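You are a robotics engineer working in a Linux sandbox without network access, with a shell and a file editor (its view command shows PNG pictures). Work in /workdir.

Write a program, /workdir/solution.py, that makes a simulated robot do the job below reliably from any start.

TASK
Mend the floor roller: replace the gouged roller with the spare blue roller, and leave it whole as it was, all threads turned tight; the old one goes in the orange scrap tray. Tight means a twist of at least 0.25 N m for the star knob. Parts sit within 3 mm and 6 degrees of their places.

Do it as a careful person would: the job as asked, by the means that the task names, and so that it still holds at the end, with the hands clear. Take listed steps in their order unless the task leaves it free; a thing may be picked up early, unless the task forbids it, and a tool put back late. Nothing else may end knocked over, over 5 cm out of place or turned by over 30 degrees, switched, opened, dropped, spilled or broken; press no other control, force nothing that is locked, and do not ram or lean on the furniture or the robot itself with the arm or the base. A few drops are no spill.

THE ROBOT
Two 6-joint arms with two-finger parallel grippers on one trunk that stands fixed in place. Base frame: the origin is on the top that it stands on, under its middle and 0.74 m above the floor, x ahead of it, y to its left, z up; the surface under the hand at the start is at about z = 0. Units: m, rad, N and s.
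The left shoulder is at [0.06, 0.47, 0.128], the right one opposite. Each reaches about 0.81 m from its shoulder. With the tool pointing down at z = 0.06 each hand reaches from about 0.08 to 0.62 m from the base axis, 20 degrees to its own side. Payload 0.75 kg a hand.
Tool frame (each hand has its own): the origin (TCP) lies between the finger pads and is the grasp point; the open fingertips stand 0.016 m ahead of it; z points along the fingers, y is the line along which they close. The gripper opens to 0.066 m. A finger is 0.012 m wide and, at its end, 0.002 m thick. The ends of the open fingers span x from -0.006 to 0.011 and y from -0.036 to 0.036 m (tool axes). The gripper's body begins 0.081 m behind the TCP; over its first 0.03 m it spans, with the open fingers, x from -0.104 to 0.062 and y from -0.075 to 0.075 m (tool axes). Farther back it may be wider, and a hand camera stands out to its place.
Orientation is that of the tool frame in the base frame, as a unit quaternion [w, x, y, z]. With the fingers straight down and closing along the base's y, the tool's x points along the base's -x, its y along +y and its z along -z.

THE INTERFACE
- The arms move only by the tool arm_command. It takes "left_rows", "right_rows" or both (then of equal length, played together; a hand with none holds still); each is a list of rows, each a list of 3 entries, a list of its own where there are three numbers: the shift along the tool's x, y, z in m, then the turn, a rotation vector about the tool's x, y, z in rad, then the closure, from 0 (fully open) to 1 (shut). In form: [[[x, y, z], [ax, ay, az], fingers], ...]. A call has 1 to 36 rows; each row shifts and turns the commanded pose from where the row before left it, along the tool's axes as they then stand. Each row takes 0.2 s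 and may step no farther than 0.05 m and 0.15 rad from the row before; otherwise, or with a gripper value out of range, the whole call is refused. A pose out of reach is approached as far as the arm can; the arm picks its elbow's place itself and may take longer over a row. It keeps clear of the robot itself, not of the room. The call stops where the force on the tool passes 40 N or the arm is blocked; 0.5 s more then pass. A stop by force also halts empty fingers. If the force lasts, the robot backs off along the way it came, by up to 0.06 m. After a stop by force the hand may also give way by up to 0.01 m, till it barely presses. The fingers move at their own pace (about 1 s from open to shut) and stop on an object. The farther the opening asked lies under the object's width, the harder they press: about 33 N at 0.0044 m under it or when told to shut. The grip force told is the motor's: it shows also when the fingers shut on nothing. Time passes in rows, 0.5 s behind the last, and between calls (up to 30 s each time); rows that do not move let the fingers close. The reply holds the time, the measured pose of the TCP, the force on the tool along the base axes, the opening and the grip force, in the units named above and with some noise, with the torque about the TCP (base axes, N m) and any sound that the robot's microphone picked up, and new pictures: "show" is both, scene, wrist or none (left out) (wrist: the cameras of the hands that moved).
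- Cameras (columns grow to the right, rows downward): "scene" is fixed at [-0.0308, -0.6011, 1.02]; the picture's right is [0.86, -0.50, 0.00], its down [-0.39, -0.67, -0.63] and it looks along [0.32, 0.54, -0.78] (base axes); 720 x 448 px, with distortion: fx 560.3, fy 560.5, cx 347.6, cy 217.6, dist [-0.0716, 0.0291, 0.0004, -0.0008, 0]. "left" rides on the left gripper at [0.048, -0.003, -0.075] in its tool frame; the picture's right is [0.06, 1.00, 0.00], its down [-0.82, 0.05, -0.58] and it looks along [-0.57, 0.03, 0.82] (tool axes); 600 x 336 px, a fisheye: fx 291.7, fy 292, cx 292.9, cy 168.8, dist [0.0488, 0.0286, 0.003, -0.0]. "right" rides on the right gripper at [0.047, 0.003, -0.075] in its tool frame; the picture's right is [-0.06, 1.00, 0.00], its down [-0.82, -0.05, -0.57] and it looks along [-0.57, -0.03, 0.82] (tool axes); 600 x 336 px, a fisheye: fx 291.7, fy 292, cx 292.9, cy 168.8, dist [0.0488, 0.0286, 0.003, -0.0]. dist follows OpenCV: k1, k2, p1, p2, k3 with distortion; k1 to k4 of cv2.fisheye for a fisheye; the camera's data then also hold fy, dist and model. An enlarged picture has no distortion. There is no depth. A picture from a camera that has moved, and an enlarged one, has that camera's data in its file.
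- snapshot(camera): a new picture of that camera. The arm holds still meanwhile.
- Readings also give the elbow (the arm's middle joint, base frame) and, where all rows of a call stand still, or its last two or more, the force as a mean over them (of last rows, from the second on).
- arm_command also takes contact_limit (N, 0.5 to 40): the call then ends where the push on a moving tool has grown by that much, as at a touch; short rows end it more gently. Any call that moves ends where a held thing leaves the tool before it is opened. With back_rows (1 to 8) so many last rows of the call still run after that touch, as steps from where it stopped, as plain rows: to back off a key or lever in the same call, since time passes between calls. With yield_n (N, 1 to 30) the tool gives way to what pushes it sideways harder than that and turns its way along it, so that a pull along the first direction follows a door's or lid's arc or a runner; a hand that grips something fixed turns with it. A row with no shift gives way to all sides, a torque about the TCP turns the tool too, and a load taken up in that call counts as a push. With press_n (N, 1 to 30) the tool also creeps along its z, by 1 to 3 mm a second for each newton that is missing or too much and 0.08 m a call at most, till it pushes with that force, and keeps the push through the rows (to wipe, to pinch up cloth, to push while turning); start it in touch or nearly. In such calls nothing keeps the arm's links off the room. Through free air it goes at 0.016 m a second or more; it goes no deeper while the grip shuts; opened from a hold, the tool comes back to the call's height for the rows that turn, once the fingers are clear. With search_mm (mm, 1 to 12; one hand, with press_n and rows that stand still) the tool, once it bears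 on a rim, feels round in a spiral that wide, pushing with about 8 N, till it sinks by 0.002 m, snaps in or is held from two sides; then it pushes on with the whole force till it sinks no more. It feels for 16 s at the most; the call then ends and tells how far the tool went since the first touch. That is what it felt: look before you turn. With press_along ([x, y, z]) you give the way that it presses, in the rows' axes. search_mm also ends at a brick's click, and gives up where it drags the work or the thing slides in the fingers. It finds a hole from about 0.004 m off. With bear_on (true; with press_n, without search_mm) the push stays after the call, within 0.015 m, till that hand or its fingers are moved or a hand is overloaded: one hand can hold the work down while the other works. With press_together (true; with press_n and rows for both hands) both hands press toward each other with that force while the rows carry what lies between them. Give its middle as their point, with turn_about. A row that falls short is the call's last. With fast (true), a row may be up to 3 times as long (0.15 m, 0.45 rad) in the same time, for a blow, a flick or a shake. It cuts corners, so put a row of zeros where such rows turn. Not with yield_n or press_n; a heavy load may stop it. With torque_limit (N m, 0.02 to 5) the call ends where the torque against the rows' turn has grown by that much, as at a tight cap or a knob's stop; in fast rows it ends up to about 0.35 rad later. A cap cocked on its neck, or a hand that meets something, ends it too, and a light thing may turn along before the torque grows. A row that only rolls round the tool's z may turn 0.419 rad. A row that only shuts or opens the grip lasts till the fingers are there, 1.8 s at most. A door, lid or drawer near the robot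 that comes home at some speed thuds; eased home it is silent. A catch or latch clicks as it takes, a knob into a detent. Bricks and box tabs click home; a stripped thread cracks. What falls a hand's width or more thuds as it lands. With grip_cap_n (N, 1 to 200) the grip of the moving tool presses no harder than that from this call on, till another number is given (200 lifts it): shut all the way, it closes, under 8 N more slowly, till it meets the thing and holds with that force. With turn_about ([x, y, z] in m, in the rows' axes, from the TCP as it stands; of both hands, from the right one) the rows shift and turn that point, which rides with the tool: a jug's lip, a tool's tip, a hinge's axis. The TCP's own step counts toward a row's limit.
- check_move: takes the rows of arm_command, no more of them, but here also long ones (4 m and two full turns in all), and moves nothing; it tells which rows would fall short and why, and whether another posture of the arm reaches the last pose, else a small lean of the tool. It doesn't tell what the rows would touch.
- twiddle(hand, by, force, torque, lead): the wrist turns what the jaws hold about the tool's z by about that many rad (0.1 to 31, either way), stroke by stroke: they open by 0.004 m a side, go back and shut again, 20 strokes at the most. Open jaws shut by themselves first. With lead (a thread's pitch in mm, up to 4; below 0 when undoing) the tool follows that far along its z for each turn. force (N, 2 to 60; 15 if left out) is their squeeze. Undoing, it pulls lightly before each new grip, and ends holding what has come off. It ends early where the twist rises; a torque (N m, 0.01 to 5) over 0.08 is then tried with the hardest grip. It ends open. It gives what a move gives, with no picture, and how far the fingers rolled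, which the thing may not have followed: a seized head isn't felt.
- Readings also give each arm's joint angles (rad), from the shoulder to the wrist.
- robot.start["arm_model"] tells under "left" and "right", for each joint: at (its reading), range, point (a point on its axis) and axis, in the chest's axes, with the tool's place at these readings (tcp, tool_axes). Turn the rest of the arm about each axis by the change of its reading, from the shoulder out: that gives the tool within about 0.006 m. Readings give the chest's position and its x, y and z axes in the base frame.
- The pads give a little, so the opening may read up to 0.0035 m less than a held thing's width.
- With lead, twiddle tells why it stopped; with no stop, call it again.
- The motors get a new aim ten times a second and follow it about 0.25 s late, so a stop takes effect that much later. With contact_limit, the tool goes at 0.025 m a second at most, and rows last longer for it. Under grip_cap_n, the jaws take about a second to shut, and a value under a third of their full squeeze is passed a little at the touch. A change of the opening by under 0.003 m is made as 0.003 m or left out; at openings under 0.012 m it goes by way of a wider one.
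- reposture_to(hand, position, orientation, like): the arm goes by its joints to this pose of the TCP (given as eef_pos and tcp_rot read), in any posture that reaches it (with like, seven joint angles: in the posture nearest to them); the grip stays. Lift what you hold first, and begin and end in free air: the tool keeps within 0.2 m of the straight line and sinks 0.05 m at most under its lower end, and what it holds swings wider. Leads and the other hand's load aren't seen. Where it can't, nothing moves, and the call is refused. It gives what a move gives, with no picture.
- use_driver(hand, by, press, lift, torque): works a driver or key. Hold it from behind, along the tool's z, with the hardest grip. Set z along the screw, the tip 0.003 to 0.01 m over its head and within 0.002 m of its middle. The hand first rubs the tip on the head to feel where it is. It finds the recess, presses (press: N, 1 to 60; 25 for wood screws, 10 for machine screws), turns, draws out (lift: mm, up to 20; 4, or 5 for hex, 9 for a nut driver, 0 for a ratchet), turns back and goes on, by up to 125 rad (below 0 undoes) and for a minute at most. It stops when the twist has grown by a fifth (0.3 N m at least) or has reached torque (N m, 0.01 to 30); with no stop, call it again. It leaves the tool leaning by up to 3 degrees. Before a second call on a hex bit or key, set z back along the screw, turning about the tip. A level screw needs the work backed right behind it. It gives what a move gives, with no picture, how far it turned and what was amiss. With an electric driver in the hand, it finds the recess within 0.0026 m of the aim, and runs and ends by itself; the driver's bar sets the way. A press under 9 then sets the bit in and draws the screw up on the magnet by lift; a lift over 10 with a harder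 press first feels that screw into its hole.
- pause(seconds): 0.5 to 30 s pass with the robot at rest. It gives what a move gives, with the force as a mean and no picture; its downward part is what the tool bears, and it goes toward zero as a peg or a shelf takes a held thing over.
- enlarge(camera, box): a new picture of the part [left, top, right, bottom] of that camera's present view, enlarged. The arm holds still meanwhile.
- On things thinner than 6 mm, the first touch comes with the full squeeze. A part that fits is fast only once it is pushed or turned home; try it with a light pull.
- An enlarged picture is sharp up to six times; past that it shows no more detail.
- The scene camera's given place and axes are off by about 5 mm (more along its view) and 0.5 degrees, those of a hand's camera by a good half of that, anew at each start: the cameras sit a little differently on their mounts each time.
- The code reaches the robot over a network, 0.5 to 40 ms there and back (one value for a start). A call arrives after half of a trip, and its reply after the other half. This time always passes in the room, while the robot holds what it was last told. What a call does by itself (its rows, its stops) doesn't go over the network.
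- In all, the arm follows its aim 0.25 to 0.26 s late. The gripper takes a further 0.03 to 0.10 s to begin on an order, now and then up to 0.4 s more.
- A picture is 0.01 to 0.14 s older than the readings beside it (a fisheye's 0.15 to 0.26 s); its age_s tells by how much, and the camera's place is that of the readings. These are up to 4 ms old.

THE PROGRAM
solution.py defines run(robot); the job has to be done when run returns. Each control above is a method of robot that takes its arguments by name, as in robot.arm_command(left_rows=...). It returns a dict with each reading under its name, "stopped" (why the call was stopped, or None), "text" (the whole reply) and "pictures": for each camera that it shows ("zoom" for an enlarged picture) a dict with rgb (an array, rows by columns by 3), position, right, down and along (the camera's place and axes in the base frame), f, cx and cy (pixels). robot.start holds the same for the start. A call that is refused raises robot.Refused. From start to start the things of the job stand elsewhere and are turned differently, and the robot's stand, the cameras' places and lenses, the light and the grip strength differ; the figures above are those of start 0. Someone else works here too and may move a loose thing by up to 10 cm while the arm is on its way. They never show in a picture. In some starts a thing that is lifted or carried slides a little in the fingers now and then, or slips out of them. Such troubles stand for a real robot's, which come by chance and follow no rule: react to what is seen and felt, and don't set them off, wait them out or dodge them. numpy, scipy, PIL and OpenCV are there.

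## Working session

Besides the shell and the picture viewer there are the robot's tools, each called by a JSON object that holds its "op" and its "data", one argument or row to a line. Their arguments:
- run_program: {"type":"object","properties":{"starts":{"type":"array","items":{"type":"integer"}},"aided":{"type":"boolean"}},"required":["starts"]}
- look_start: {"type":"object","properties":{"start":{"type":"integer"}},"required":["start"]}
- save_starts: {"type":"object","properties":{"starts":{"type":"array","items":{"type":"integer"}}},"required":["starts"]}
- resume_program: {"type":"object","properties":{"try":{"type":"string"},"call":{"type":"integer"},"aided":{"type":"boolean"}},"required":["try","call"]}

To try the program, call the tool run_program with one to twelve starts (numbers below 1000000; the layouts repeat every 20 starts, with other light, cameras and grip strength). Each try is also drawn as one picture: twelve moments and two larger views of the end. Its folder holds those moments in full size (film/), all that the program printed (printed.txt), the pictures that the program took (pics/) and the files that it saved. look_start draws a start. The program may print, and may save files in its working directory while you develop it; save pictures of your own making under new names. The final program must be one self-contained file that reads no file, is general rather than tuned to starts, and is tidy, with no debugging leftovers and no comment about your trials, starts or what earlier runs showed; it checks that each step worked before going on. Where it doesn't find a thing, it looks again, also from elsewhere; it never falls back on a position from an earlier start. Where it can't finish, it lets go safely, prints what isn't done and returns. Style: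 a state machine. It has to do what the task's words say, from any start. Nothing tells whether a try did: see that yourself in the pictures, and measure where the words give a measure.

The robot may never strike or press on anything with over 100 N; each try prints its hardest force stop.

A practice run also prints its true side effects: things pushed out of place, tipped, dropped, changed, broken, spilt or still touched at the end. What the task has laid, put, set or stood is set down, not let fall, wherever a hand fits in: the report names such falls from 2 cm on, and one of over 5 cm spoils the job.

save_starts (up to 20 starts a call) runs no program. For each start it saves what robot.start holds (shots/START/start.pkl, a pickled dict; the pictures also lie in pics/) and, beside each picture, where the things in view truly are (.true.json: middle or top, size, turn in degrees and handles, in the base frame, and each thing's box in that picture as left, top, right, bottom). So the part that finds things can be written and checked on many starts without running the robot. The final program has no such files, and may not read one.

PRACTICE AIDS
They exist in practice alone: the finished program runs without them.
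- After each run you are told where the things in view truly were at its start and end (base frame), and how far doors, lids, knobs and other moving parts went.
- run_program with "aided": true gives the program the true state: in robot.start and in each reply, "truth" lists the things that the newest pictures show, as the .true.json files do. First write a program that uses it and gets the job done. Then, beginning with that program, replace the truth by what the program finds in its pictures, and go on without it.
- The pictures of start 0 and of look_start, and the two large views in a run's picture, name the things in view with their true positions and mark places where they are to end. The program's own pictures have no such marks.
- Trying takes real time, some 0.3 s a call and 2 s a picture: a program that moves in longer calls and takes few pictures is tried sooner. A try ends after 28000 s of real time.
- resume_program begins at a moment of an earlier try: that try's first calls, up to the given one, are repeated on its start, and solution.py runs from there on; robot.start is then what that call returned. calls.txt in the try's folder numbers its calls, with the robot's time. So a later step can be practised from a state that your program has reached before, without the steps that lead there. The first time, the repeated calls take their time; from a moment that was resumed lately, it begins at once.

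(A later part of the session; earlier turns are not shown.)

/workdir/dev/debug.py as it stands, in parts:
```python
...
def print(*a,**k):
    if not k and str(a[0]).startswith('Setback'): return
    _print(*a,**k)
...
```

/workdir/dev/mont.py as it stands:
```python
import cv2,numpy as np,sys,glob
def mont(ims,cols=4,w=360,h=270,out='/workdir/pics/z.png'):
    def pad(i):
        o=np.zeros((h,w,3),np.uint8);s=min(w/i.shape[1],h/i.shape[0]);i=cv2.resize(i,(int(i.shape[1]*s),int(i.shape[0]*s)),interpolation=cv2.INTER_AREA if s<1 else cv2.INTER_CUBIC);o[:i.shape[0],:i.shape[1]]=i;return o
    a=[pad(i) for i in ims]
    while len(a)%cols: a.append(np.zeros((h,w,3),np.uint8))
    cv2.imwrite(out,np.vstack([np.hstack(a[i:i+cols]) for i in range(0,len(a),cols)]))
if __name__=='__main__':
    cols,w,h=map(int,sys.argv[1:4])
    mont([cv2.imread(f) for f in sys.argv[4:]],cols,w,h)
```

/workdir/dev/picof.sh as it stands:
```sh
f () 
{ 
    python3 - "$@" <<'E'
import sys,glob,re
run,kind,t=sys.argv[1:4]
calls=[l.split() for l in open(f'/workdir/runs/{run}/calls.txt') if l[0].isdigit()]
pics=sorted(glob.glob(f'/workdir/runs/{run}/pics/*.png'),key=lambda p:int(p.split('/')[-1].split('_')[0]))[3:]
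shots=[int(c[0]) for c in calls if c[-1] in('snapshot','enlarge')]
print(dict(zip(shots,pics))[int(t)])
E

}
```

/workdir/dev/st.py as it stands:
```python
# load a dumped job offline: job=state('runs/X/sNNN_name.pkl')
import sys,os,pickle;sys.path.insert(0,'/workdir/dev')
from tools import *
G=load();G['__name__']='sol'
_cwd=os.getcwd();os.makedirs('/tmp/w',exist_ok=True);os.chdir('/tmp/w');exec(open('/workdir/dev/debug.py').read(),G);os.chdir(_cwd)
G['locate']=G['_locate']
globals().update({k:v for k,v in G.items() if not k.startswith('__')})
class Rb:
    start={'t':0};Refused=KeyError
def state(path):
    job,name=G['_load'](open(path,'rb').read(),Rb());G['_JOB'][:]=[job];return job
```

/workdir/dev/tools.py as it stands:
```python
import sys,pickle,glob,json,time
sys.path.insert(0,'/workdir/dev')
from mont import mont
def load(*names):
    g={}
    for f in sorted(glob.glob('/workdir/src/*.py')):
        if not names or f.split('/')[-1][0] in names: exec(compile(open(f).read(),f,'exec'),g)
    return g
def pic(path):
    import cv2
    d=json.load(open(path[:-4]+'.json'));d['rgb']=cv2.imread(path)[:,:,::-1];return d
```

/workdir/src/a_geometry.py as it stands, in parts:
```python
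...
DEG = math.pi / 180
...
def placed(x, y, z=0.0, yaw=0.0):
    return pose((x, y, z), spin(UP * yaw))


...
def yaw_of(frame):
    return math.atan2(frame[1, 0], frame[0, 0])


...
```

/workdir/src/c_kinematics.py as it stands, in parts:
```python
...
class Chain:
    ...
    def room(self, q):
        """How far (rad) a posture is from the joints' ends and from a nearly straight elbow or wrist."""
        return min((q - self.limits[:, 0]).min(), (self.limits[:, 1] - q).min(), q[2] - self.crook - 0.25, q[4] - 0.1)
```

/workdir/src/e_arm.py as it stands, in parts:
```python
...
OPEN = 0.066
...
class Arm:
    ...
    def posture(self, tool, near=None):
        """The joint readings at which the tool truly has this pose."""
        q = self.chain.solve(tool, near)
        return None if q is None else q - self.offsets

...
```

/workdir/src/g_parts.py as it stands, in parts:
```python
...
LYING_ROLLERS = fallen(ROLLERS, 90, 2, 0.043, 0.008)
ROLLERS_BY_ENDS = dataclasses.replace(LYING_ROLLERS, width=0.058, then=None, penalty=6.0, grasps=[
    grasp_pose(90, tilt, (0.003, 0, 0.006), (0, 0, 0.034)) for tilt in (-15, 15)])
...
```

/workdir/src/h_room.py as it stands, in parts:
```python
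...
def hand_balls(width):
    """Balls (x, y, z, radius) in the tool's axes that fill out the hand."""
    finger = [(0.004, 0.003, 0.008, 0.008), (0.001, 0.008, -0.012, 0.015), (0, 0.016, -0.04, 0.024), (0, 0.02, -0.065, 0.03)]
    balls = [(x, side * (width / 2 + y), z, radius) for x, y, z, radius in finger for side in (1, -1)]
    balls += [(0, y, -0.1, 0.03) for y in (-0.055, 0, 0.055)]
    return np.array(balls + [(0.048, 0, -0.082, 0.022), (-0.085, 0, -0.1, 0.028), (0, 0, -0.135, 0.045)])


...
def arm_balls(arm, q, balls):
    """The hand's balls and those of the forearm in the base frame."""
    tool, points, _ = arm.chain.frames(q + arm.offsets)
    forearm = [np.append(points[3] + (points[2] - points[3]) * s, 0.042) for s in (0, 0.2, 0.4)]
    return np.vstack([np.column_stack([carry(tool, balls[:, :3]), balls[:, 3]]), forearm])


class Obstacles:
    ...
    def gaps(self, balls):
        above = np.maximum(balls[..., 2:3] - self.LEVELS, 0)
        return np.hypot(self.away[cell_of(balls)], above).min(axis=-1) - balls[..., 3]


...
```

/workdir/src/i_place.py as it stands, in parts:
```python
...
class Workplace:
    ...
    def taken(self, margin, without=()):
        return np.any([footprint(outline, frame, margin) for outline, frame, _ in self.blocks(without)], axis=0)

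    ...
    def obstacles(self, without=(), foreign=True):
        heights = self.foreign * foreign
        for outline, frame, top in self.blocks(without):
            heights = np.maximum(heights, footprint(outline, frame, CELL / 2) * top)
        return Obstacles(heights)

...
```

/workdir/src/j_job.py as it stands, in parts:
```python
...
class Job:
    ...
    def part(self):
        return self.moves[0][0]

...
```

{"op": "run_program", "data": {
  "starts": [1,3,4,6,8,10,11,13,15,19,2,7],
  "aided": true
}}

```text
start 1: the program ran to its end; ended at 628 s after 390 calls; force stops 0; side effects: jr gouged was dropped, not set down; picture: runs/021_start1/film.png
truly, at the start (base frame, m): blue roller middle [0.25, 0.1, 0.049], turned -90.0 degrees; nylon spacer middle [0.25, 0.1, 0.082], turned -90.0 degrees; spare blue roller middle [0.285, -0.016, 0.029], turned -58.0 degrees; nylon spacer middle [0.25, 0.1, 0.148], turned -90.0 degrees; blue roller middle [0.25, 0.1, 0.181], turned -90.0 degrees; side plate bar middle [0.271, 0.1, 0.215], turned -90.0 degrees; star knob middle [0.25, 0.1, 0.233], turned -90.0 degrees; gouged roller middle [0.25, 0.1, 0.115], turned -90.0 degrees; scrap top [0.241, -0.163, 0.004], turned -126.0 degrees; hand roller frame middle [0.4, 0.1, 0.121], turned -90.0 degrees; roller leaflet middle [0.482, 0.433, 0.133], turned -90.0 degrees; orange scrap tray middle [0.241, -0.163, 0.015], turned -126.0 degrees
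truly, at the end (base frame, m): blue roller middle [0.25, 0.1, 0.049], turned -90.0 degrees; nylon spacer middle [0.25, 0.1, 0.082], turned -90.0 degrees; spare blue roller middle [0.25, 0.099, 0.115], turned -70.0 degrees; nylon spacer middle [0.249, 0.1, 0.148], turned -85.0 degrees; blue roller middle [0.25, 0.099, 0.181], turned -32.0 degrees; side plate bar middle [0.436, -0.032, 0.004], turned -117.0 degrees; star knob middle [0.107, 0.151, 0.014], turned -102.0 degrees; gouged roller middle [0.255, -0.191, 0.033], turned -129.0 degrees; scrap top [0.241, -0.163, 0.004], turned -126.0 degrees; roller leaflet middle [0.482, 0.433, 0.133], turned -90.0 degrees
Not done: putting the side plate on the axle; putting the star knob on the axle.
real 703 s, calls 390

start 3: the program ran to its end; ended at 709 s after 421 calls; force stops 0; side effects: none; picture: runs/021_start3/film.png
truly, at the start (base frame, m): blue roller middle [0.2, 0.0, 0.049], turned -90.0 degrees; nylon spacer middle [0.2, 0.0, 0.082], turned -90.0 degrees; spare blue roller middle [0.194, -0.098, 0.029], turned -94.0 degrees; nylon spacer middle [0.2, 0.0, 0.148], turned -90.0 degrees; blue roller middle [0.2, 0.0, 0.181], turned -90.0 degrees; side plate bar middle [0.221, 0.0, 0.215], turned -90.0 degrees; star knob middle [0.2, 0.0, 0.233], turned -90.0 degrees; gouged roller middle [0.2, 0.0, 0.115], turned -90.0 degrees; scrap top [0.3, -0.27, 0.004], turned -90.0 degrees; hand roller frame middle [0.35, 0.0, 0.121], turned -90.0 degrees; roller leaflet middle [0.421, 0.312, 0.133], turned -108.0 degrees; orange scrap tray middle [0.3, -0.27, 0.015], turned -90.0 degrees
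truly, at the end (base frame, m): blue roller middle [0.2, 0.0, 0.049], turned -90.0 degrees; nylon spacer middle [0.2, 0.0, 0.082], turned -90.0 degrees; spare blue roller middle [0.194, -0.098, 0.029], turned -94.0 degrees; nylon spacer middle [0.2, 0.0, 0.148], turned -90.0 degrees; blue roller middle [0.2, 0.0, 0.181], turned -90.0 degrees; side plate bar middle [0.162, 0.363, 0.004], turned 7.0 degrees; star knob middle [0.174, 0.139, 0.014], turned -79.0 degrees; gouged roller middle [0.2, 0.0, 0.115], turned -90.0 degrees; scrap top [0.3, -0.27, 0.004], turned -90.0 degrees; roller leaflet middle [0.424, 0.312, 0.133], turned -107.0 degrees; orange scrap tray middle [0.3, -0.27, 0.015], turned -90.0 degrees
Not done: putting the side plate aside; putting the outer roller aside; putting the spacer aside; putting the gouged roller in the scrap tray; putting the spare roller on the axle; putting the spacer on the axle; putting the outer roller on the axle; putting the side plate on the axle; putting the star knob on the axle.
real 704 s, calls 421

start 4: the program ran to its end; ended at 773 s after 511 calls; force stops 0; side effects: jr roller2 on the floor; picture: runs/021_start4/film.png
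truly, at the start (base frame, m): blue roller middle [0.3, 0.0, 0.049], turned -90.0 degrees; nylon spacer middle [0.3, 0.0, 0.082], turned -90.0 degrees; spare blue roller middle [0.199, -0.067, 0.029], turned -21.0 degrees; nylon spacer middle [0.3, 0.0, 0.148], turned -90.0 degrees; blue roller middle [0.3, 0.0, 0.181], turned -90.0 degrees; side plate bar middle [0.321, 0.0, 0.215], turned -90.0 degrees; star knob middle [0.3, 0.0, 0.233], turned -90.0 degrees; gouged roller middle [0.3, 0.0, 0.115], turned -90.0 degrees; scrap top [0.253, -0.28, 0.004], turned 46.0 degrees; roller leaflet middle [0.528, 0.359, 0.133], turned -106.0 degrees; hand roller frame middle [0.45, 0.0, 0.121], turned -90.0 degrees; orange scrap tray middle [0.253, -0.28, 0.015], turned 46.0 degrees
truly, at the end (base frame, m): blue roller middle [0.3, 0.0, 0.049], turned -90.0 degrees; nylon spacer middle [0.3, 0.0, 0.082], turned -90.0 degrees; spare blue roller middle [0.199, -0.067, 0.029], turned -21.0 degrees; nylon spacer middle [0.3, 0.0, 0.148], turned -90.0 degrees; side plate bar middle [0.218, 0.031, 0.01], turned -97.0 degrees; star knob middle [0.302, 0.14, 0.014], turned -85.0 degrees; gouged roller middle [0.3, 0.0, 0.115], turned -90.0 degrees; scrap top [0.253, -0.28, 0.004], turned 46.0 degrees; roller leaflet middle [0.528, 0.359, 0.133], turned -106.0 degrees; orange scrap tray middle [0.253, -0.28, 0.015], turned 46.0 degrees
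Not done: putting the outer roller aside; putting the spacer aside; putting the gouged roller in the scrap tray; putting the spare roller on the axle; putting the spacer on the axle; putting the outer roller on the axle; putting the side plate on the axle; putting the star knob on the axle.
real 763 s, calls 511

start 6: the program ran to its end; ended at 516 s after 297 calls; force stops 0; side effects: none; picture: runs/021_start6/film.png
truly, at the start (base frame, m): blue roller middle [0.25, 0.05, 0.049], turned -90.0 degrees; nylon spacer middle [0.25, 0.05, 0.082], turned -90.0 degrees; spare blue roller middle [0.185, -0.089, 0.029], turned -45.0 degrees; nylon spacer middle [0.25, 0.05, 0.148], turned -90.0 degrees; blue roller middle [0.25, 0.05, 0.181], turned -90.0 degrees; side plate bar middle [0.271, 0.05, 0.215], turned -90.0 degrees; star knob middle [0.25, 0.05, 0.233], turned -90.0 degrees; gouged roller middle [0.25, 0.05, 0.115], turned -90.0 degrees; scrap top [0.35, -0.22, 0.004], turned -90.0 degrees; roller leaflet middle [0.462, 0.381, 0.133], turned -95.0 degrees; hand roller frame middle [0.4, 0.05, 0.121], turned -90.0 degrees; orange scrap tray middle [0.35, -0.22, 0.015], turned -90.0 degrees
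truly, at the end (base frame, m): blue roller middle [0.25, 0.05, 0.049], turned -90.0 degrees; nylon spacer middle [0.25, 0.05, 0.082], turned -90.0 degrees; spare blue roller middle [0.185, -0.089, 0.029], turned -45.0 degrees; nylon spacer middle [0.302, 0.164, 0.004], turned -102.0 degrees; blue roller middle [0.119, 0.22, 0.029], turned -78.0 degrees; star knob middle [0.113, 0.101, 0.014], turned -103.0 degrees; gouged roller middle [0.089, -0.218, 0.024], turned 59.0 degrees; scrap top [0.376, -0.225, 0.004], turned -102.0 degrees; roller leaflet middle [0.462, 0.381, 0.133], turned -95.0 degrees; orange scrap tray middle [0.376, -0.225, 0.015], turned -102.0 degrees
Not done: putting the gouged roller in the scrap tray; putting the spare roller on the axle; putting the spacer on the axle; putting the outer roller on the axle; putting the side plate on the axle; putting the star knob on the axle.
real 595 s, calls 297

start 8: the program ran to its end; ended at 855 s after 534 calls; force stops 0; side effects: jr gouged was dropped, not set down; picture: runs/021_start8/film.png
truly, at the start (base frame, m): blue roller middle [0.15, 0.0, 0.049], turned -90.0 degrees; spare blue roller middle [0.14, -0.09, 0.029], turned -157.0 degrees; blue roller middle [0.15, 0.0, 0.181], turned -90.0 degrees; side plate bar middle [0.171, 0.0, 0.215], turned -90.0 degrees; star knob middle [0.15, 0.0, 0.233], turned -90.0 degrees; gouged roller middle [0.15, 0.0, 0.115], turned -90.0 degrees; scrap top [0.25, -0.27, 0.004], turned -90.0 degrees; hand roller frame middle [0.3, 0.0, 0.121], turned -90.0 degrees; roller leaflet middle [0.454, 0.277, 0.133], turned -82.0 degrees; orange scrap tray middle [0.25, -0.27, 0.015], turned -90.0 degrees
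truly, at the end (base frame, m): 
Not done: putting the spare roller on the axle; putting the spacer on the axle; putting the outer roller on the axle; putting the side plate on the axle; putting the star knob on the axle.
real 830 s, calls 534

start 10: the program ran to its end; ended at 876 s after 425 calls; force stops 0; side effects: jr knob on the floor; picture: runs/021_start10/film.png
truly, at the start (base frame, m): blue roller middle [0.2, 0.1, 0.049], turned -90.0 degrees; spare blue roller middle [0.205, -0.027, 0.029], turned -39.0 degrees; nylon spacer middle [0.2, 0.1, 0.148], turned -90.0 degrees; blue roller middle [0.2, 0.1, 0.181], turned -90.0 degrees; side plate bar middle [0.221, 0.1, 0.215], turned -90.0 degrees; star knob middle [0.2, 0.1, 0.233], turned -90.0 degrees; gouged roller middle [0.2, 0.1, 0.115], turned -90.0 degrees; scrap top [0.3, -0.17, 0.004], turned -90.0 degrees; hand roller frame middle [0.35, 0.1, 0.121], turned -90.0 degrees; roller leaflet middle [0.384, 0.392, 0.133], turned -107.0 degrees; orange scrap tray middle [0.3, -0.17, 0.015], turned -90.0 degrees
truly, at the end (base frame, m): blue roller middle [0.2, 0.1, 0.049], turned -90.0 degrees; spare blue roller middle [0.205, -0.027, 0.029], turned -39.0 degrees; nylon spacer middle [0.2, 0.1, 0.148], turned -90.0 degrees; blue roller middle [0.2, 0.1, 0.181], turned -90.0 degrees; side plate bar middle [0.22, 0.101, 0.215], turned -90.0 degrees; gouged roller middle [0.2, 0.1, 0.115], turned -90.0 degrees; scrap top [0.3, -0.17, 0.004], turned -90.0 degrees; roller leaflet middle [0.384, 0.392, 0.133], turned -107.0 degrees; hand roller frame middle [0.349, 0.1, 0.121], turned -90.0 degrees
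Not done: putting the star knob aside; putting the side plate aside; putting the outer roller aside; putting the spacer aside; putting the gouged roller in the scrap tray; putting the spare roller on the axle; putting the spacer on the axle; putting the outer roller on the axle; putting the side plate on the axle; putting the star knob on the axle.
real 921 s, calls 425

start 11: the program ran to its end; ended at 323 s after 164 calls; force stops 0; side effects: none; picture: runs/021_start11/film.png
truly, at the start (base frame, m): blue roller middle [0.25, 0.0, 0.049], turned -90.0 degrees; nylon spacer middle [0.25, 0.0, 0.082], turned -90.0 degrees; spare blue roller middle [0.329, 0.091, 0.029], turned 100.0 degrees; blue roller middle [0.25, 0.0, 0.181], turned -90.0 degrees; side plate bar middle [0.271, 0.0, 0.215], turned -90.0 degrees; star knob middle [0.25, 0.0, 0.233], turned -90.0 degrees; gouged roller middle [0.25, 0.0, 0.115], turned -90.0 degrees; scrap top [0.318, -0.135, 0.004], turned -89.0 degrees; roller leaflet middle [0.448, 0.366, 0.133], turned -72.0 degrees; hand roller frame middle [0.4, 0.0, 0.121], turned -90.0 degrees; orange scrap tray middle [0.318, -0.135, 0.015], turned -89.0 degrees
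truly, at the end (base frame, m): blue roller middle [0.25, 0.0, 0.049], turned -90.0 degrees; nylon spacer middle [0.25, 0.0, 0.082], turned -90.0 degrees; spare blue roller middle [0.329, 0.091, 0.029], turned 100.0 degrees; blue roller middle [0.25, 0.0, 0.181], turned -90.0 degrees; side plate bar middle [0.271, 0.0, 0.215], turned -91.0 degrees; star knob middle [0.042, 0.163, 0.02], turned -120.0 degrees; gouged roller middle [0.25, 0.0, 0.115], turned -90.0 degrees; scrap top [0.318, -0.135, 0.004], turned -89.0 degrees; roller leaflet middle [0.448, 0.366, 0.133], turned -72.0 degrees
Not done: putting the star knob aside; putting the side plate aside; putting the outer roller aside; putting the spacer aside; putting the gouged roller in the scrap tray; putting the spare roller on the axle; putting the spacer on the axle; putting the outer roller on the axle; putting the side plate on the axle; putting the star knob on the axle.
real 463 s, calls 164

start 13: the program ran to its end; ended at 429 s after 222 calls; force stops 0; side effects: none; picture: runs/021_start13/film.png
truly, at the start (base frame, m): blue roller middle [0.25, 0.05, 0.049], turned -90.0 degrees; nylon spacer middle [0.25, 0.05, 0.082], turned -90.0 degrees; spare blue roller middle [0.277, -0.048, 0.029], turned -110.0 degrees; nylon spacer middle [0.25, 0.05, 0.148], turned -90.0 degrees; blue roller middle [0.25, 0.05, 0.181], turned -90.0 degrees; side plate bar middle [0.271, 0.05, 0.215], turned -90.0 degrees; star knob middle [0.25, 0.05, 0.233], turned -90.0 degrees; gouged roller middle [0.25, 0.05, 0.115], turned -90.0 degrees; scrap top [0.294, -0.187, 0.004], turned -1.0 degrees; roller leaflet middle [0.478, 0.388, 0.133], turned -82.0 degrees; orange scrap tray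 middle [0.294, -0.187, 0.015], turned -1.0 degrees
truly, at the end (base frame, m): blue roller middle [0.25, 0.05, 0.049], turned -90.0 degrees; nylon spacer middle [0.25, 0.05, 0.082], turned -90.0 degrees; spare blue roller middle [0.277, -0.048, 0.029], turned -110.0 degrees; nylon spacer middle [0.178, 0.063, 0.004], turned -105.0 degrees; blue roller middle [0.154, 0.21, 0.029], turned -71.0 degrees; side plate bar middle [0.297, 0.213, 0.004], turned -60.0 degrees; star knob middle [0.11, 0.095, 0.014], turned -102.0 degrees; gouged roller middle [0.25, 0.05, 0.115], turned -90.0 degrees; scrap top [0.294, -0.187, 0.004], turned -1.0 degrees; roller leaflet middle [0.478, 0.388, 0.133], turned -82.0 degrees
Not done: putting the spacer aside; putting the gouged roller in the scrap tray; putting the spare roller on the axle; putting the spacer on the axle; putting the outer roller on the axle; putting the side plate on the axle; putting the star knob on the axle.
real 520 s, calls 222

start 15: the program ran to its end; ended at 269 s after 127 calls; force stops 0; side effects: jr knob on the floor; picture: runs/021_start15/film.png
truly, at the start (base frame, m): blue roller middle [0.3, 0.05, 0.049], turned -90.0 degrees; nylon spacer middle [0.3, 0.05, 0.082], turned -90.0 degrees; spare blue roller middle [0.336, 0.148, 0.029], turned -44.0 degrees; nylon spacer middle [0.3, 0.05, 0.148], turned -90.0 degrees; blue roller middle [0.3, 0.05, 0.181], turned -90.0 degrees; side plate bar middle [0.321, 0.05, 0.215], turned -90.0 degrees; star knob middle [0.3, 0.05, 0.233], turned -90.0 degrees; gouged roller middle [0.3, 0.05, 0.115], turned -90.0 degrees; scrap top [0.217, -0.165, 0.004], turned 165.0 degrees; hand roller frame middle [0.45, 0.05,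 0.121], turned -90.0 degrees; orange scrap tray middle [0.217, -0.165, 0.015], turned 165.0 degrees
truly, at the end (base frame, m): blue roller middle [0.3, 0.05, 0.049], turned -90.0 degrees; nylon spacer middle [0.3, 0.05, 0.082], turned -90.0 degrees; spare blue roller middle [0.336, 0.148, 0.029], turned -44.0 degrees; nylon spacer middle [0.3, 0.05, 0.148], turned -90.0 degrees; blue roller middle [0.3, 0.05, 0.181], turned -90.0 degrees; side plate bar middle [0.321, 0.05, 0.215], turned -90.0 degrees; gouged roller middle [0.3, 0.05, 0.115], turned -90.0 degrees; scrap top [0.217, -0.165, 0.004], turned 165.0 degrees; roller leaflet middle [0.544, 0.405, 0.133], turned -104.0 degrees
Not done: putting the star knob aside; putting the side plate aside; putting the outer roller aside; putting the spacer aside; putting the gouged roller in the scrap tray; putting the spare roller on the axle; putting the spacer on the axle; putting the outer roller on the axle; putting the side plate on the axle; putting the star knob on the axle.
real 405 s, calls 127

start 19: the program ran to its end; ended at 1141 s after 761 calls; force stops 0; side effects: jr gouged was dropped, not set down; picture: runs/021_start19/film.png
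truly, at the start (base frame, m): blue roller middle [0.25, 0.1, 0.049], turned -90.0 degrees; nylon spacer middle [0.25, 0.1, 0.082], turned -90.0 degrees; spare blue roller middle [0.291, -0.032, 0.029], turned 175.0 degrees; blue roller middle [0.25, 0.1, 0.181], turned -90.0 degrees; side plate bar middle [0.271, 0.1, 0.215], turned -90.0 degrees; star knob middle [0.25, 0.1, 0.233], turned -90.0 degrees; gouged roller middle [0.25, 0.1, 0.115], turned -90.0 degrees; scrap top [0.35, -0.17, 0.004], turned -90.0 degrees; hand roller frame middle [0.4, 0.1, 0.121], turned -90.0 degrees; roller leaflet middle [0.487, 0.385, 0.133], turned -99.0 degrees; orange scrap tray middle [0.35, -0.17, 0.015], turned -90.0 degrees
truly, at the end (base frame, m): blue roller middle [0.25, 0.1, 0.049], turned -90.0 degrees; nylon spacer middle [0.25, 0.1, 0.082], turned -90.0 degrees; spare blue roller middle [0.352, -0.168, 0.033], turned -105.0 degrees; nylon spacer middle [0.031, 0.215, 0.004], turned -132.0 degrees; blue roller middle [0.173, -0.12, 0.029], turned -118.0 degrees; side plate bar middle [0.238, 0.258, 0.004], turned -96.0 degrees; star knob middle [0.113, 0.151, 0.014], turned -111.0 degrees; gouged roller middle [0.344, -0.006, 0.024], turned -92.0 degrees; scrap top [0.352, -0.174, 0.004], turned -89.0 degrees; roller leaflet middle [0.487, 0.385, 0.133], turned -99.0 degrees; hand roller frame middle [0.399, 0.1, 0.121], turned -90.0 degrees
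Not done: putting the spare roller on the axle; putting the spacer on the axle; putting the outer roller on the axle; putting the side plate on the axle; putting the star knob on the axle.
real 1077 s, calls 761

start 2: the program ran to its end; ended at 324 s after 170 calls; force stops 0; side effects: none; picture: runs/021_start2/film.png
truly, at the start (base frame, m): blue roller middle [0.3, 0.1, 0.049], turned -90.0 degrees; spare blue roller middle [0.346, -0.012, 0.029], turned 83.0 degrees; blue roller middle [0.3, 0.1, 0.181], turned -90.0 degrees; side plate bar middle [0.321, 0.1, 0.215], turned -90.0 degrees; star knob middle [0.3, 0.1, 0.233], turned -90.0 degrees; gouged roller middle [0.3, 0.1, 0.115], turned -90.0 degrees; scrap top [0.291, -0.152, 0.004], turned 47.0 degrees; hand roller frame middle [0.45, 0.1, 0.121], turned -90.0 degrees
truly, at the end (base frame, m): blue roller middle [0.3, 0.1, 0.049], turned -90.0 degrees; nylon spacer middle [0.3, 0.1, 0.082], turned -90.0 degrees; spare blue roller middle [0.346, -0.012, 0.029], turned 83.0 degrees; blue roller middle [0.3, 0.1, 0.181], turned -90.0 degrees; side plate bar middle [0.32, 0.1, 0.215], turned -90.0 degrees; star knob middle [0.388, 0.242, 0.02], turned -90.0 degrees; gouged roller middle [0.3, 0.1, 0.115], turned -90.0 degrees; scrap top [0.291, -0.152, 0.004], turned 47.0 degrees; roller leaflet middle [0.566, 0.406, 0.133], turned -86.0 degrees
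Not done: putting the star knob aside; putting the side plate aside; putting the outer roller aside; putting the spacer aside; putting the gouged roller in the scrap tray; putting the spare roller on the axle; putting the spacer on the axle; putting the outer roller on the axle; putting the side plate on the axle; putting the star knob on the axle.
real 444 s, calls 170

start 7: the program ran to its end; ended at 272 s after 149 calls; force stops 0; side effects: none; picture: runs/021_start7/film.png
truly, at the start (base frame, m): blue roller middle [0.3, 0.05, 0.049], turned -90.0 degrees; nylon spacer middle [0.3, 0.05, 0.082], turned -90.0 degrees; spare blue roller middle [0.298, -0.054, 0.029], turned -157.0 degrees; nylon spacer middle [0.3, 0.05, 0.148], turned -90.0 degrees; blue roller middle [0.3, 0.05, 0.181], turned -90.0 degrees; side plate bar middle [0.321, 0.05, 0.215], turned -90.0 degrees; star knob middle [0.3, 0.05, 0.233], turned -90.0 degrees; gouged roller middle [0.3, 0.05, 0.115], turned -90.0 degrees; scrap top [0.4, -0.22, 0.004], turned -90.0 degrees; roller leaflet middle [0.56, 0.38, 0.133], turned -85.0 degrees; orange scrap tray middle [0.4, -0.22, 0.015], turned -90.0 degrees
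truly, at the end (base frame, m): blue roller middle [0.3, 0.05, 0.049], turned -90.0 degrees; nylon spacer middle [0.3, 0.05, 0.082], turned -90.0 degrees; spare blue roller middle [0.298, -0.054, 0.029], turned -157.0 degrees; nylon spacer middle [0.3, 0.05, 0.148], turned -90.0 degrees; blue roller middle [0.093, 0.004, 0.024], turned 122.0 degrees; side plate bar middle [0.243, 0.18, 0.004], turned -53.0 degrees; star knob middle [0.326, 0.197, 0.014], turned -70.0 degrees; gouged roller middle [0.3, 0.05, 0.115], turned -90.0 degrees; scrap top [0.4, -0.22, 0.004], turned -90.0 degrees; roller leaflet middle [0.56, 0.38, 0.133], turned -85.0 degrees; orange scrap tray middle [0.4, -0.22, 0.015], turned -90.0 degrees
Not done: putting the outer roller aside; putting the spacer aside; putting the gouged roller in the scrap tray; putting the spare roller on the axle; putting the spacer on the axle; putting the outer roller on the axle; putting the side plate on the axle; putting the star knob on the axle.
real 383 s, calls 149
```

```bash
cd /workdir && dev/py dev/drops.py '021_*' | sed -E 's/( x)+/ x+/g; s/<[0-9]+ (search|plan): ([^>]{12})[^>]*>/<\1 \2>/g' | cut -c1-330
```

```text
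021_start1 
  [96] DROP side plate: true[436, -32, 4] t0 x+ <search side plate d> x+ found[455, -41, -2] t0.0 
  [195] DROP outer roller: true[202, 248, 29] t0 found[202, 251, 2] t0.0 
  [237] DROP gouged roller: true[255, -191, 33] t0 found[254, -189, 7] t0.0 
  [291] DROP spacer: true[312, 314, 4] t0 found[311, 315, 0] t0.0 
  [341] DROP outer roller: true[251, 390, 29] t180 found[250, 393, 2] t0.0 <plan no arm can m> <plan no arm can m> <plan no arm can m> <plan no arm can m> <plan no arm can m> <plan no arm can m> <plan no arm can m> GIVEUP | end give_up
021_start2 
  [82] DROP star knob: true[318, 184, 14] t180 x+ found[322, 184, 2] t180 <134 bring: star knob does not show in the hand> <138 bring: star knob does not show in the hand> <142 bring: star knob does not show in the hand> <146 bring: star knob does not show in the hand> <150 bring: star knob does not show in the hand> <154 bring:
021_start3 
  [96] DROP side plate: true[162, 363, 4] t180 x+ <search side plate d> x+ <search side plate d> x+ <search side plate d> x+ <search side plate d> x+ <search side plate d> x+ <search side plate d> GIVEUP | end give_up
021_start4 
  [96] DROP side plate: true[218, 31, 10] t170 caught [  0.   0. 211.] lean 0 <109 grasp: fingers have not caught the side plate> found[199, 35, 9] t0.0 
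  [134] DROP outer roller: true[45, 0, -716] t90 x+ <search outer roller> x+ <search outer roller> x+ <search outer roller> x+ <search outer roller> x+ <search outer roller> x+ <search outer roller> GIVEUP | end give_up
021_start6 
  [96] DROP side plate: true[271, 50, 215] t0 caught [  0.   0. 211.] lean 0 
  [129] DROP outer roller: true[250, 50, 181] t0 caught [  0.   0. 152.] lean 0 
  [181] DROP gouged roller: true[117, -229, 24] t90 x+ found[119, -226, 1] t90 ENDS <261 bring: gouged roller does not show in the hand> <265 bring: gouged roller does not show in the hand> <269 bring: gouged roller does not show in the hand> <273 bring: gouged roller does not show in the hand> <277 bring: gouged roller does not
021_start7 
  [98] DROP side plate: true[243, 180, 4] t180 found[228, 163, 2] t0.0 
  [124] DROP outer roller: true[93, 4, 24] t90 found[96, -2, 3] t90 <plan no arm can m> <plan no arm can m> <plan no arm can m> <plan no arm can m> <plan no arm can m> <plan no arm can m> GIVEUP | end give_up
021_start8 
  [100] DROP side plate: true[206, 108, 4] t180 x+ found[196, 102, 0] t0.0 
  [130] DROP outer roller: true[-122, 145, 24] t90 found[-110, 149, -3] t90 
  [174] DROP spacer: found[256, 234, 3] t0.0 
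  [202] DROP gouged roller: found[266, -257, 6] t0.0 
  [230] DROP spare roller: x+ <search spare roller> x+ <search spare roller> x+ <search spare roller> x+ <search spare roller> x+ <search spare roller> x+ <search spare roller> GIVEUP | end give_up
021_start10 <11 survey: floor roller does not show> 
  [100] DROP star knob: x+ <search star knob do> x+ <search star knob do> x+ <search star knob do> x+ <search star knob do> x+ <search star knob do> x+ <search star knob do> GIVEUP | end give_up
021_start11 
  [82] DROP star knob: x+ found[362, 228, 1] t180 <128 bring: star knob does not show in the hand> <132 bring: star knob does not show in the hand> <136 bring: star knob does not show in the hand> <140 bring: star knob does not show in the hand> <144 bring: star knob does not show in the hand> <148 bring: star knob does not show
021_start13 
  [132] DROP spacer: true[178, 63, 4] t0 found[2, 48, -2] t90 found[-14, 45, 5] t90 found[-17, 42, 2] t90 <178 find: left out of reach> found[-16, 40, 0] t90 found[-15, 39, 4] t90 found[-18, 42, 1] t90 <plan no arm can m> <plan no arm can m> <plan no arm can m> <plan no arm can m> <plan no arm can m> GIVEUP | end give_up
021_start15 
  [82] DROP star knob: true[-2, 574, -724] t51 x+ found[544, 550, 2] t90 <plan no arm can m> <plan no arm can m> <plan no arm can m> <plan no arm can m> <plan no arm can m> <plan no arm can m> GIVEUP | end give_up
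021_start19 
  [96] DROP side plate: true[238, 258, 4] t0 caught [  0.   0. 211.] lean 0 <109 grasp: fingers have not caught the side plate> x+ <search side plate d> x+ found[254, 258, 2] t0.0 
  [196] DROP outer roller: true[173, -120, 29] t0 found[172, -118, 3] t0.0 
  [243] DROP gouged roller: true[344, -6, 24] t90 found[254, -88, 4] t0.0 true[352, -168, 33] t0 x+ <search spare roller> x+ <search spare roller> x+ <search spare roller> x+ <search spare roller> x+ <search spare roller> x+ <search spare roller> x+ <search spare roller> GIVEUP | end give_up
```

```bash
cd /workdir && . dev/picof.sh; ls runs/021_start7/*.pkl | tail -12 | head -4; cat > /tmp/a.py <<'E'
from st import *
import glob
ims=[]
for r in ('021_start7','021_start3'):
    job=state(sorted(glob.glob('/workdir/runs/%s/s*_plan.pkl'%r))[-1 if '7' in r else 1]);site=job.site
    im=np.dstack([site.bare*120,site.foreign/0.27*255,site.taken(0)*255]).astype(np.uint8)[::-1,::-1]
    cv2.imwrite('/tmp/m_%s.png'%r,cv2.resize(im,None,fx=2,fy=2,interpolation=0))
job=state(sorted(glob.glob('/workdir/runs/021_start7/s*_plan.pkl'))[-1]);site=job.site;part=job.part
print(part.frame[:3,3],yaw_of(part.frame)/DEG)
ob=site.obstacles([part])
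for kind in (LYING_ROLLERS,ROLLERS_BY_ENDS):
  for g in kind.grasps:
    for t in kind.turns:
      for arm in site.arms:
        out=[]
        for s in (0,kind.standoff):
            q=arm.posture(part.frame@t@placed(0,0,s)@g)
            if q is None: out.append(None);continue
            gp=ob.gaps(arm_balls(arm,q,hand_balls(OPEN)));out.append('%.2f g%.0f #%d'%(arm.chain.room(q),gp.min()*1e3,gp.argmin()))
        print(kind.width,arm.name,out)
E
dev/py /tmp/a.py; grep -n "DROP\|injected" runs/021_start8/log.txt | tail -1 | cut -c1-80; grep -E "stray at|held" runs/021_start8/log.txt | awk -F'[][]' '$2>=230' | head -8 | cut -c1-60; n=$(awk '$1>230 && $NF=="snapshot"{print $1; exit}' runs/021_start8/calls.txt); m=$(awk '$1>255 && $NF=="enlarge"{print $1; exit}' runs/021_start6/calls.txt); k=$(awk '$1>243 && $NF=="snapshot"{print $1; exit}' runs/021_start19/calls.txt); python3 dev/mont.py 3 500 320 /tmp/m_021_start7.png /tmp/m_021_start3.png $(f 021_start8 x $n) $(f 021_start8 x $((n+1))) $(f 021_start6 x $m) $(f 021_start19 x $k)
```

```text
runs/021_start7/s139_check.pkl
runs/021_start7/s140_plan.pkl
runs/021_start7/s140_recover.pkl
runs/021_start7/s141_plan.pkl
[ 0.0958 -0.0022  0.0026] 32.79564339095799
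0.05 left ['0.71 g-19 #6', '0.83 g7 #4']
0.05 right ['0.05 g-19 #6', '-0.08 g7 #4']
0.05 left ['0.19 g-42 #16', '0.12 g-42 #16']
0.05 right ['0.77 g-30 #6', '0.90 g-30 #6']
0.05 left ['0.77 g-20 #7', '0.88 g13 #5']
0.05 right ['0.29 g-20 #7', '0.20 g13 #5']
0.05 left ['0.36 g-35 #15', '0.34 g-35 #15']
0.05 right ['0.76 g-30 #7', '0.88 g-30 #7']
0.058 left ['0.74 g-17 #5', '0.91 g2 #7']
0.058 right ['0.41 g-17 #5', '0.43 g2 #7']
0.058 left ['0.35 g-6 #7', '0.37 g13 #0']
0.058 right ['0.80 g-6 #7', '0.90 g13 #0']
0.058 left ['0.54 g-8 #6', '0.52 g14 #1']
0.058 right ['0.71 g-8 #6', '0.67 g14 #1']
0.058 left ['0.60 g-24 #4', '0.56 g-4 #6']
0.058 right ['0.55 g-24 #4', '0.53 g-4 #6']
405:[230]    !! Setback('the right arm was stopped: injected drop at row 16 of 2
[230]   travel r 21 t 403 [152.  -3. 313.] miss [ 1.  -0.2 2
[244]    stray at [0.13  0.015] False
[274]    stray at [0.03 0.16] False
[288]    stray at [0.03 0.16] False
[303]    stray at [0.045 0.18 ] False
[306]    stray at [0.005 0.15 ] False
[309]    stray at [0.145 0.015] False
[328]    stray at [0.07 0.17] False
```

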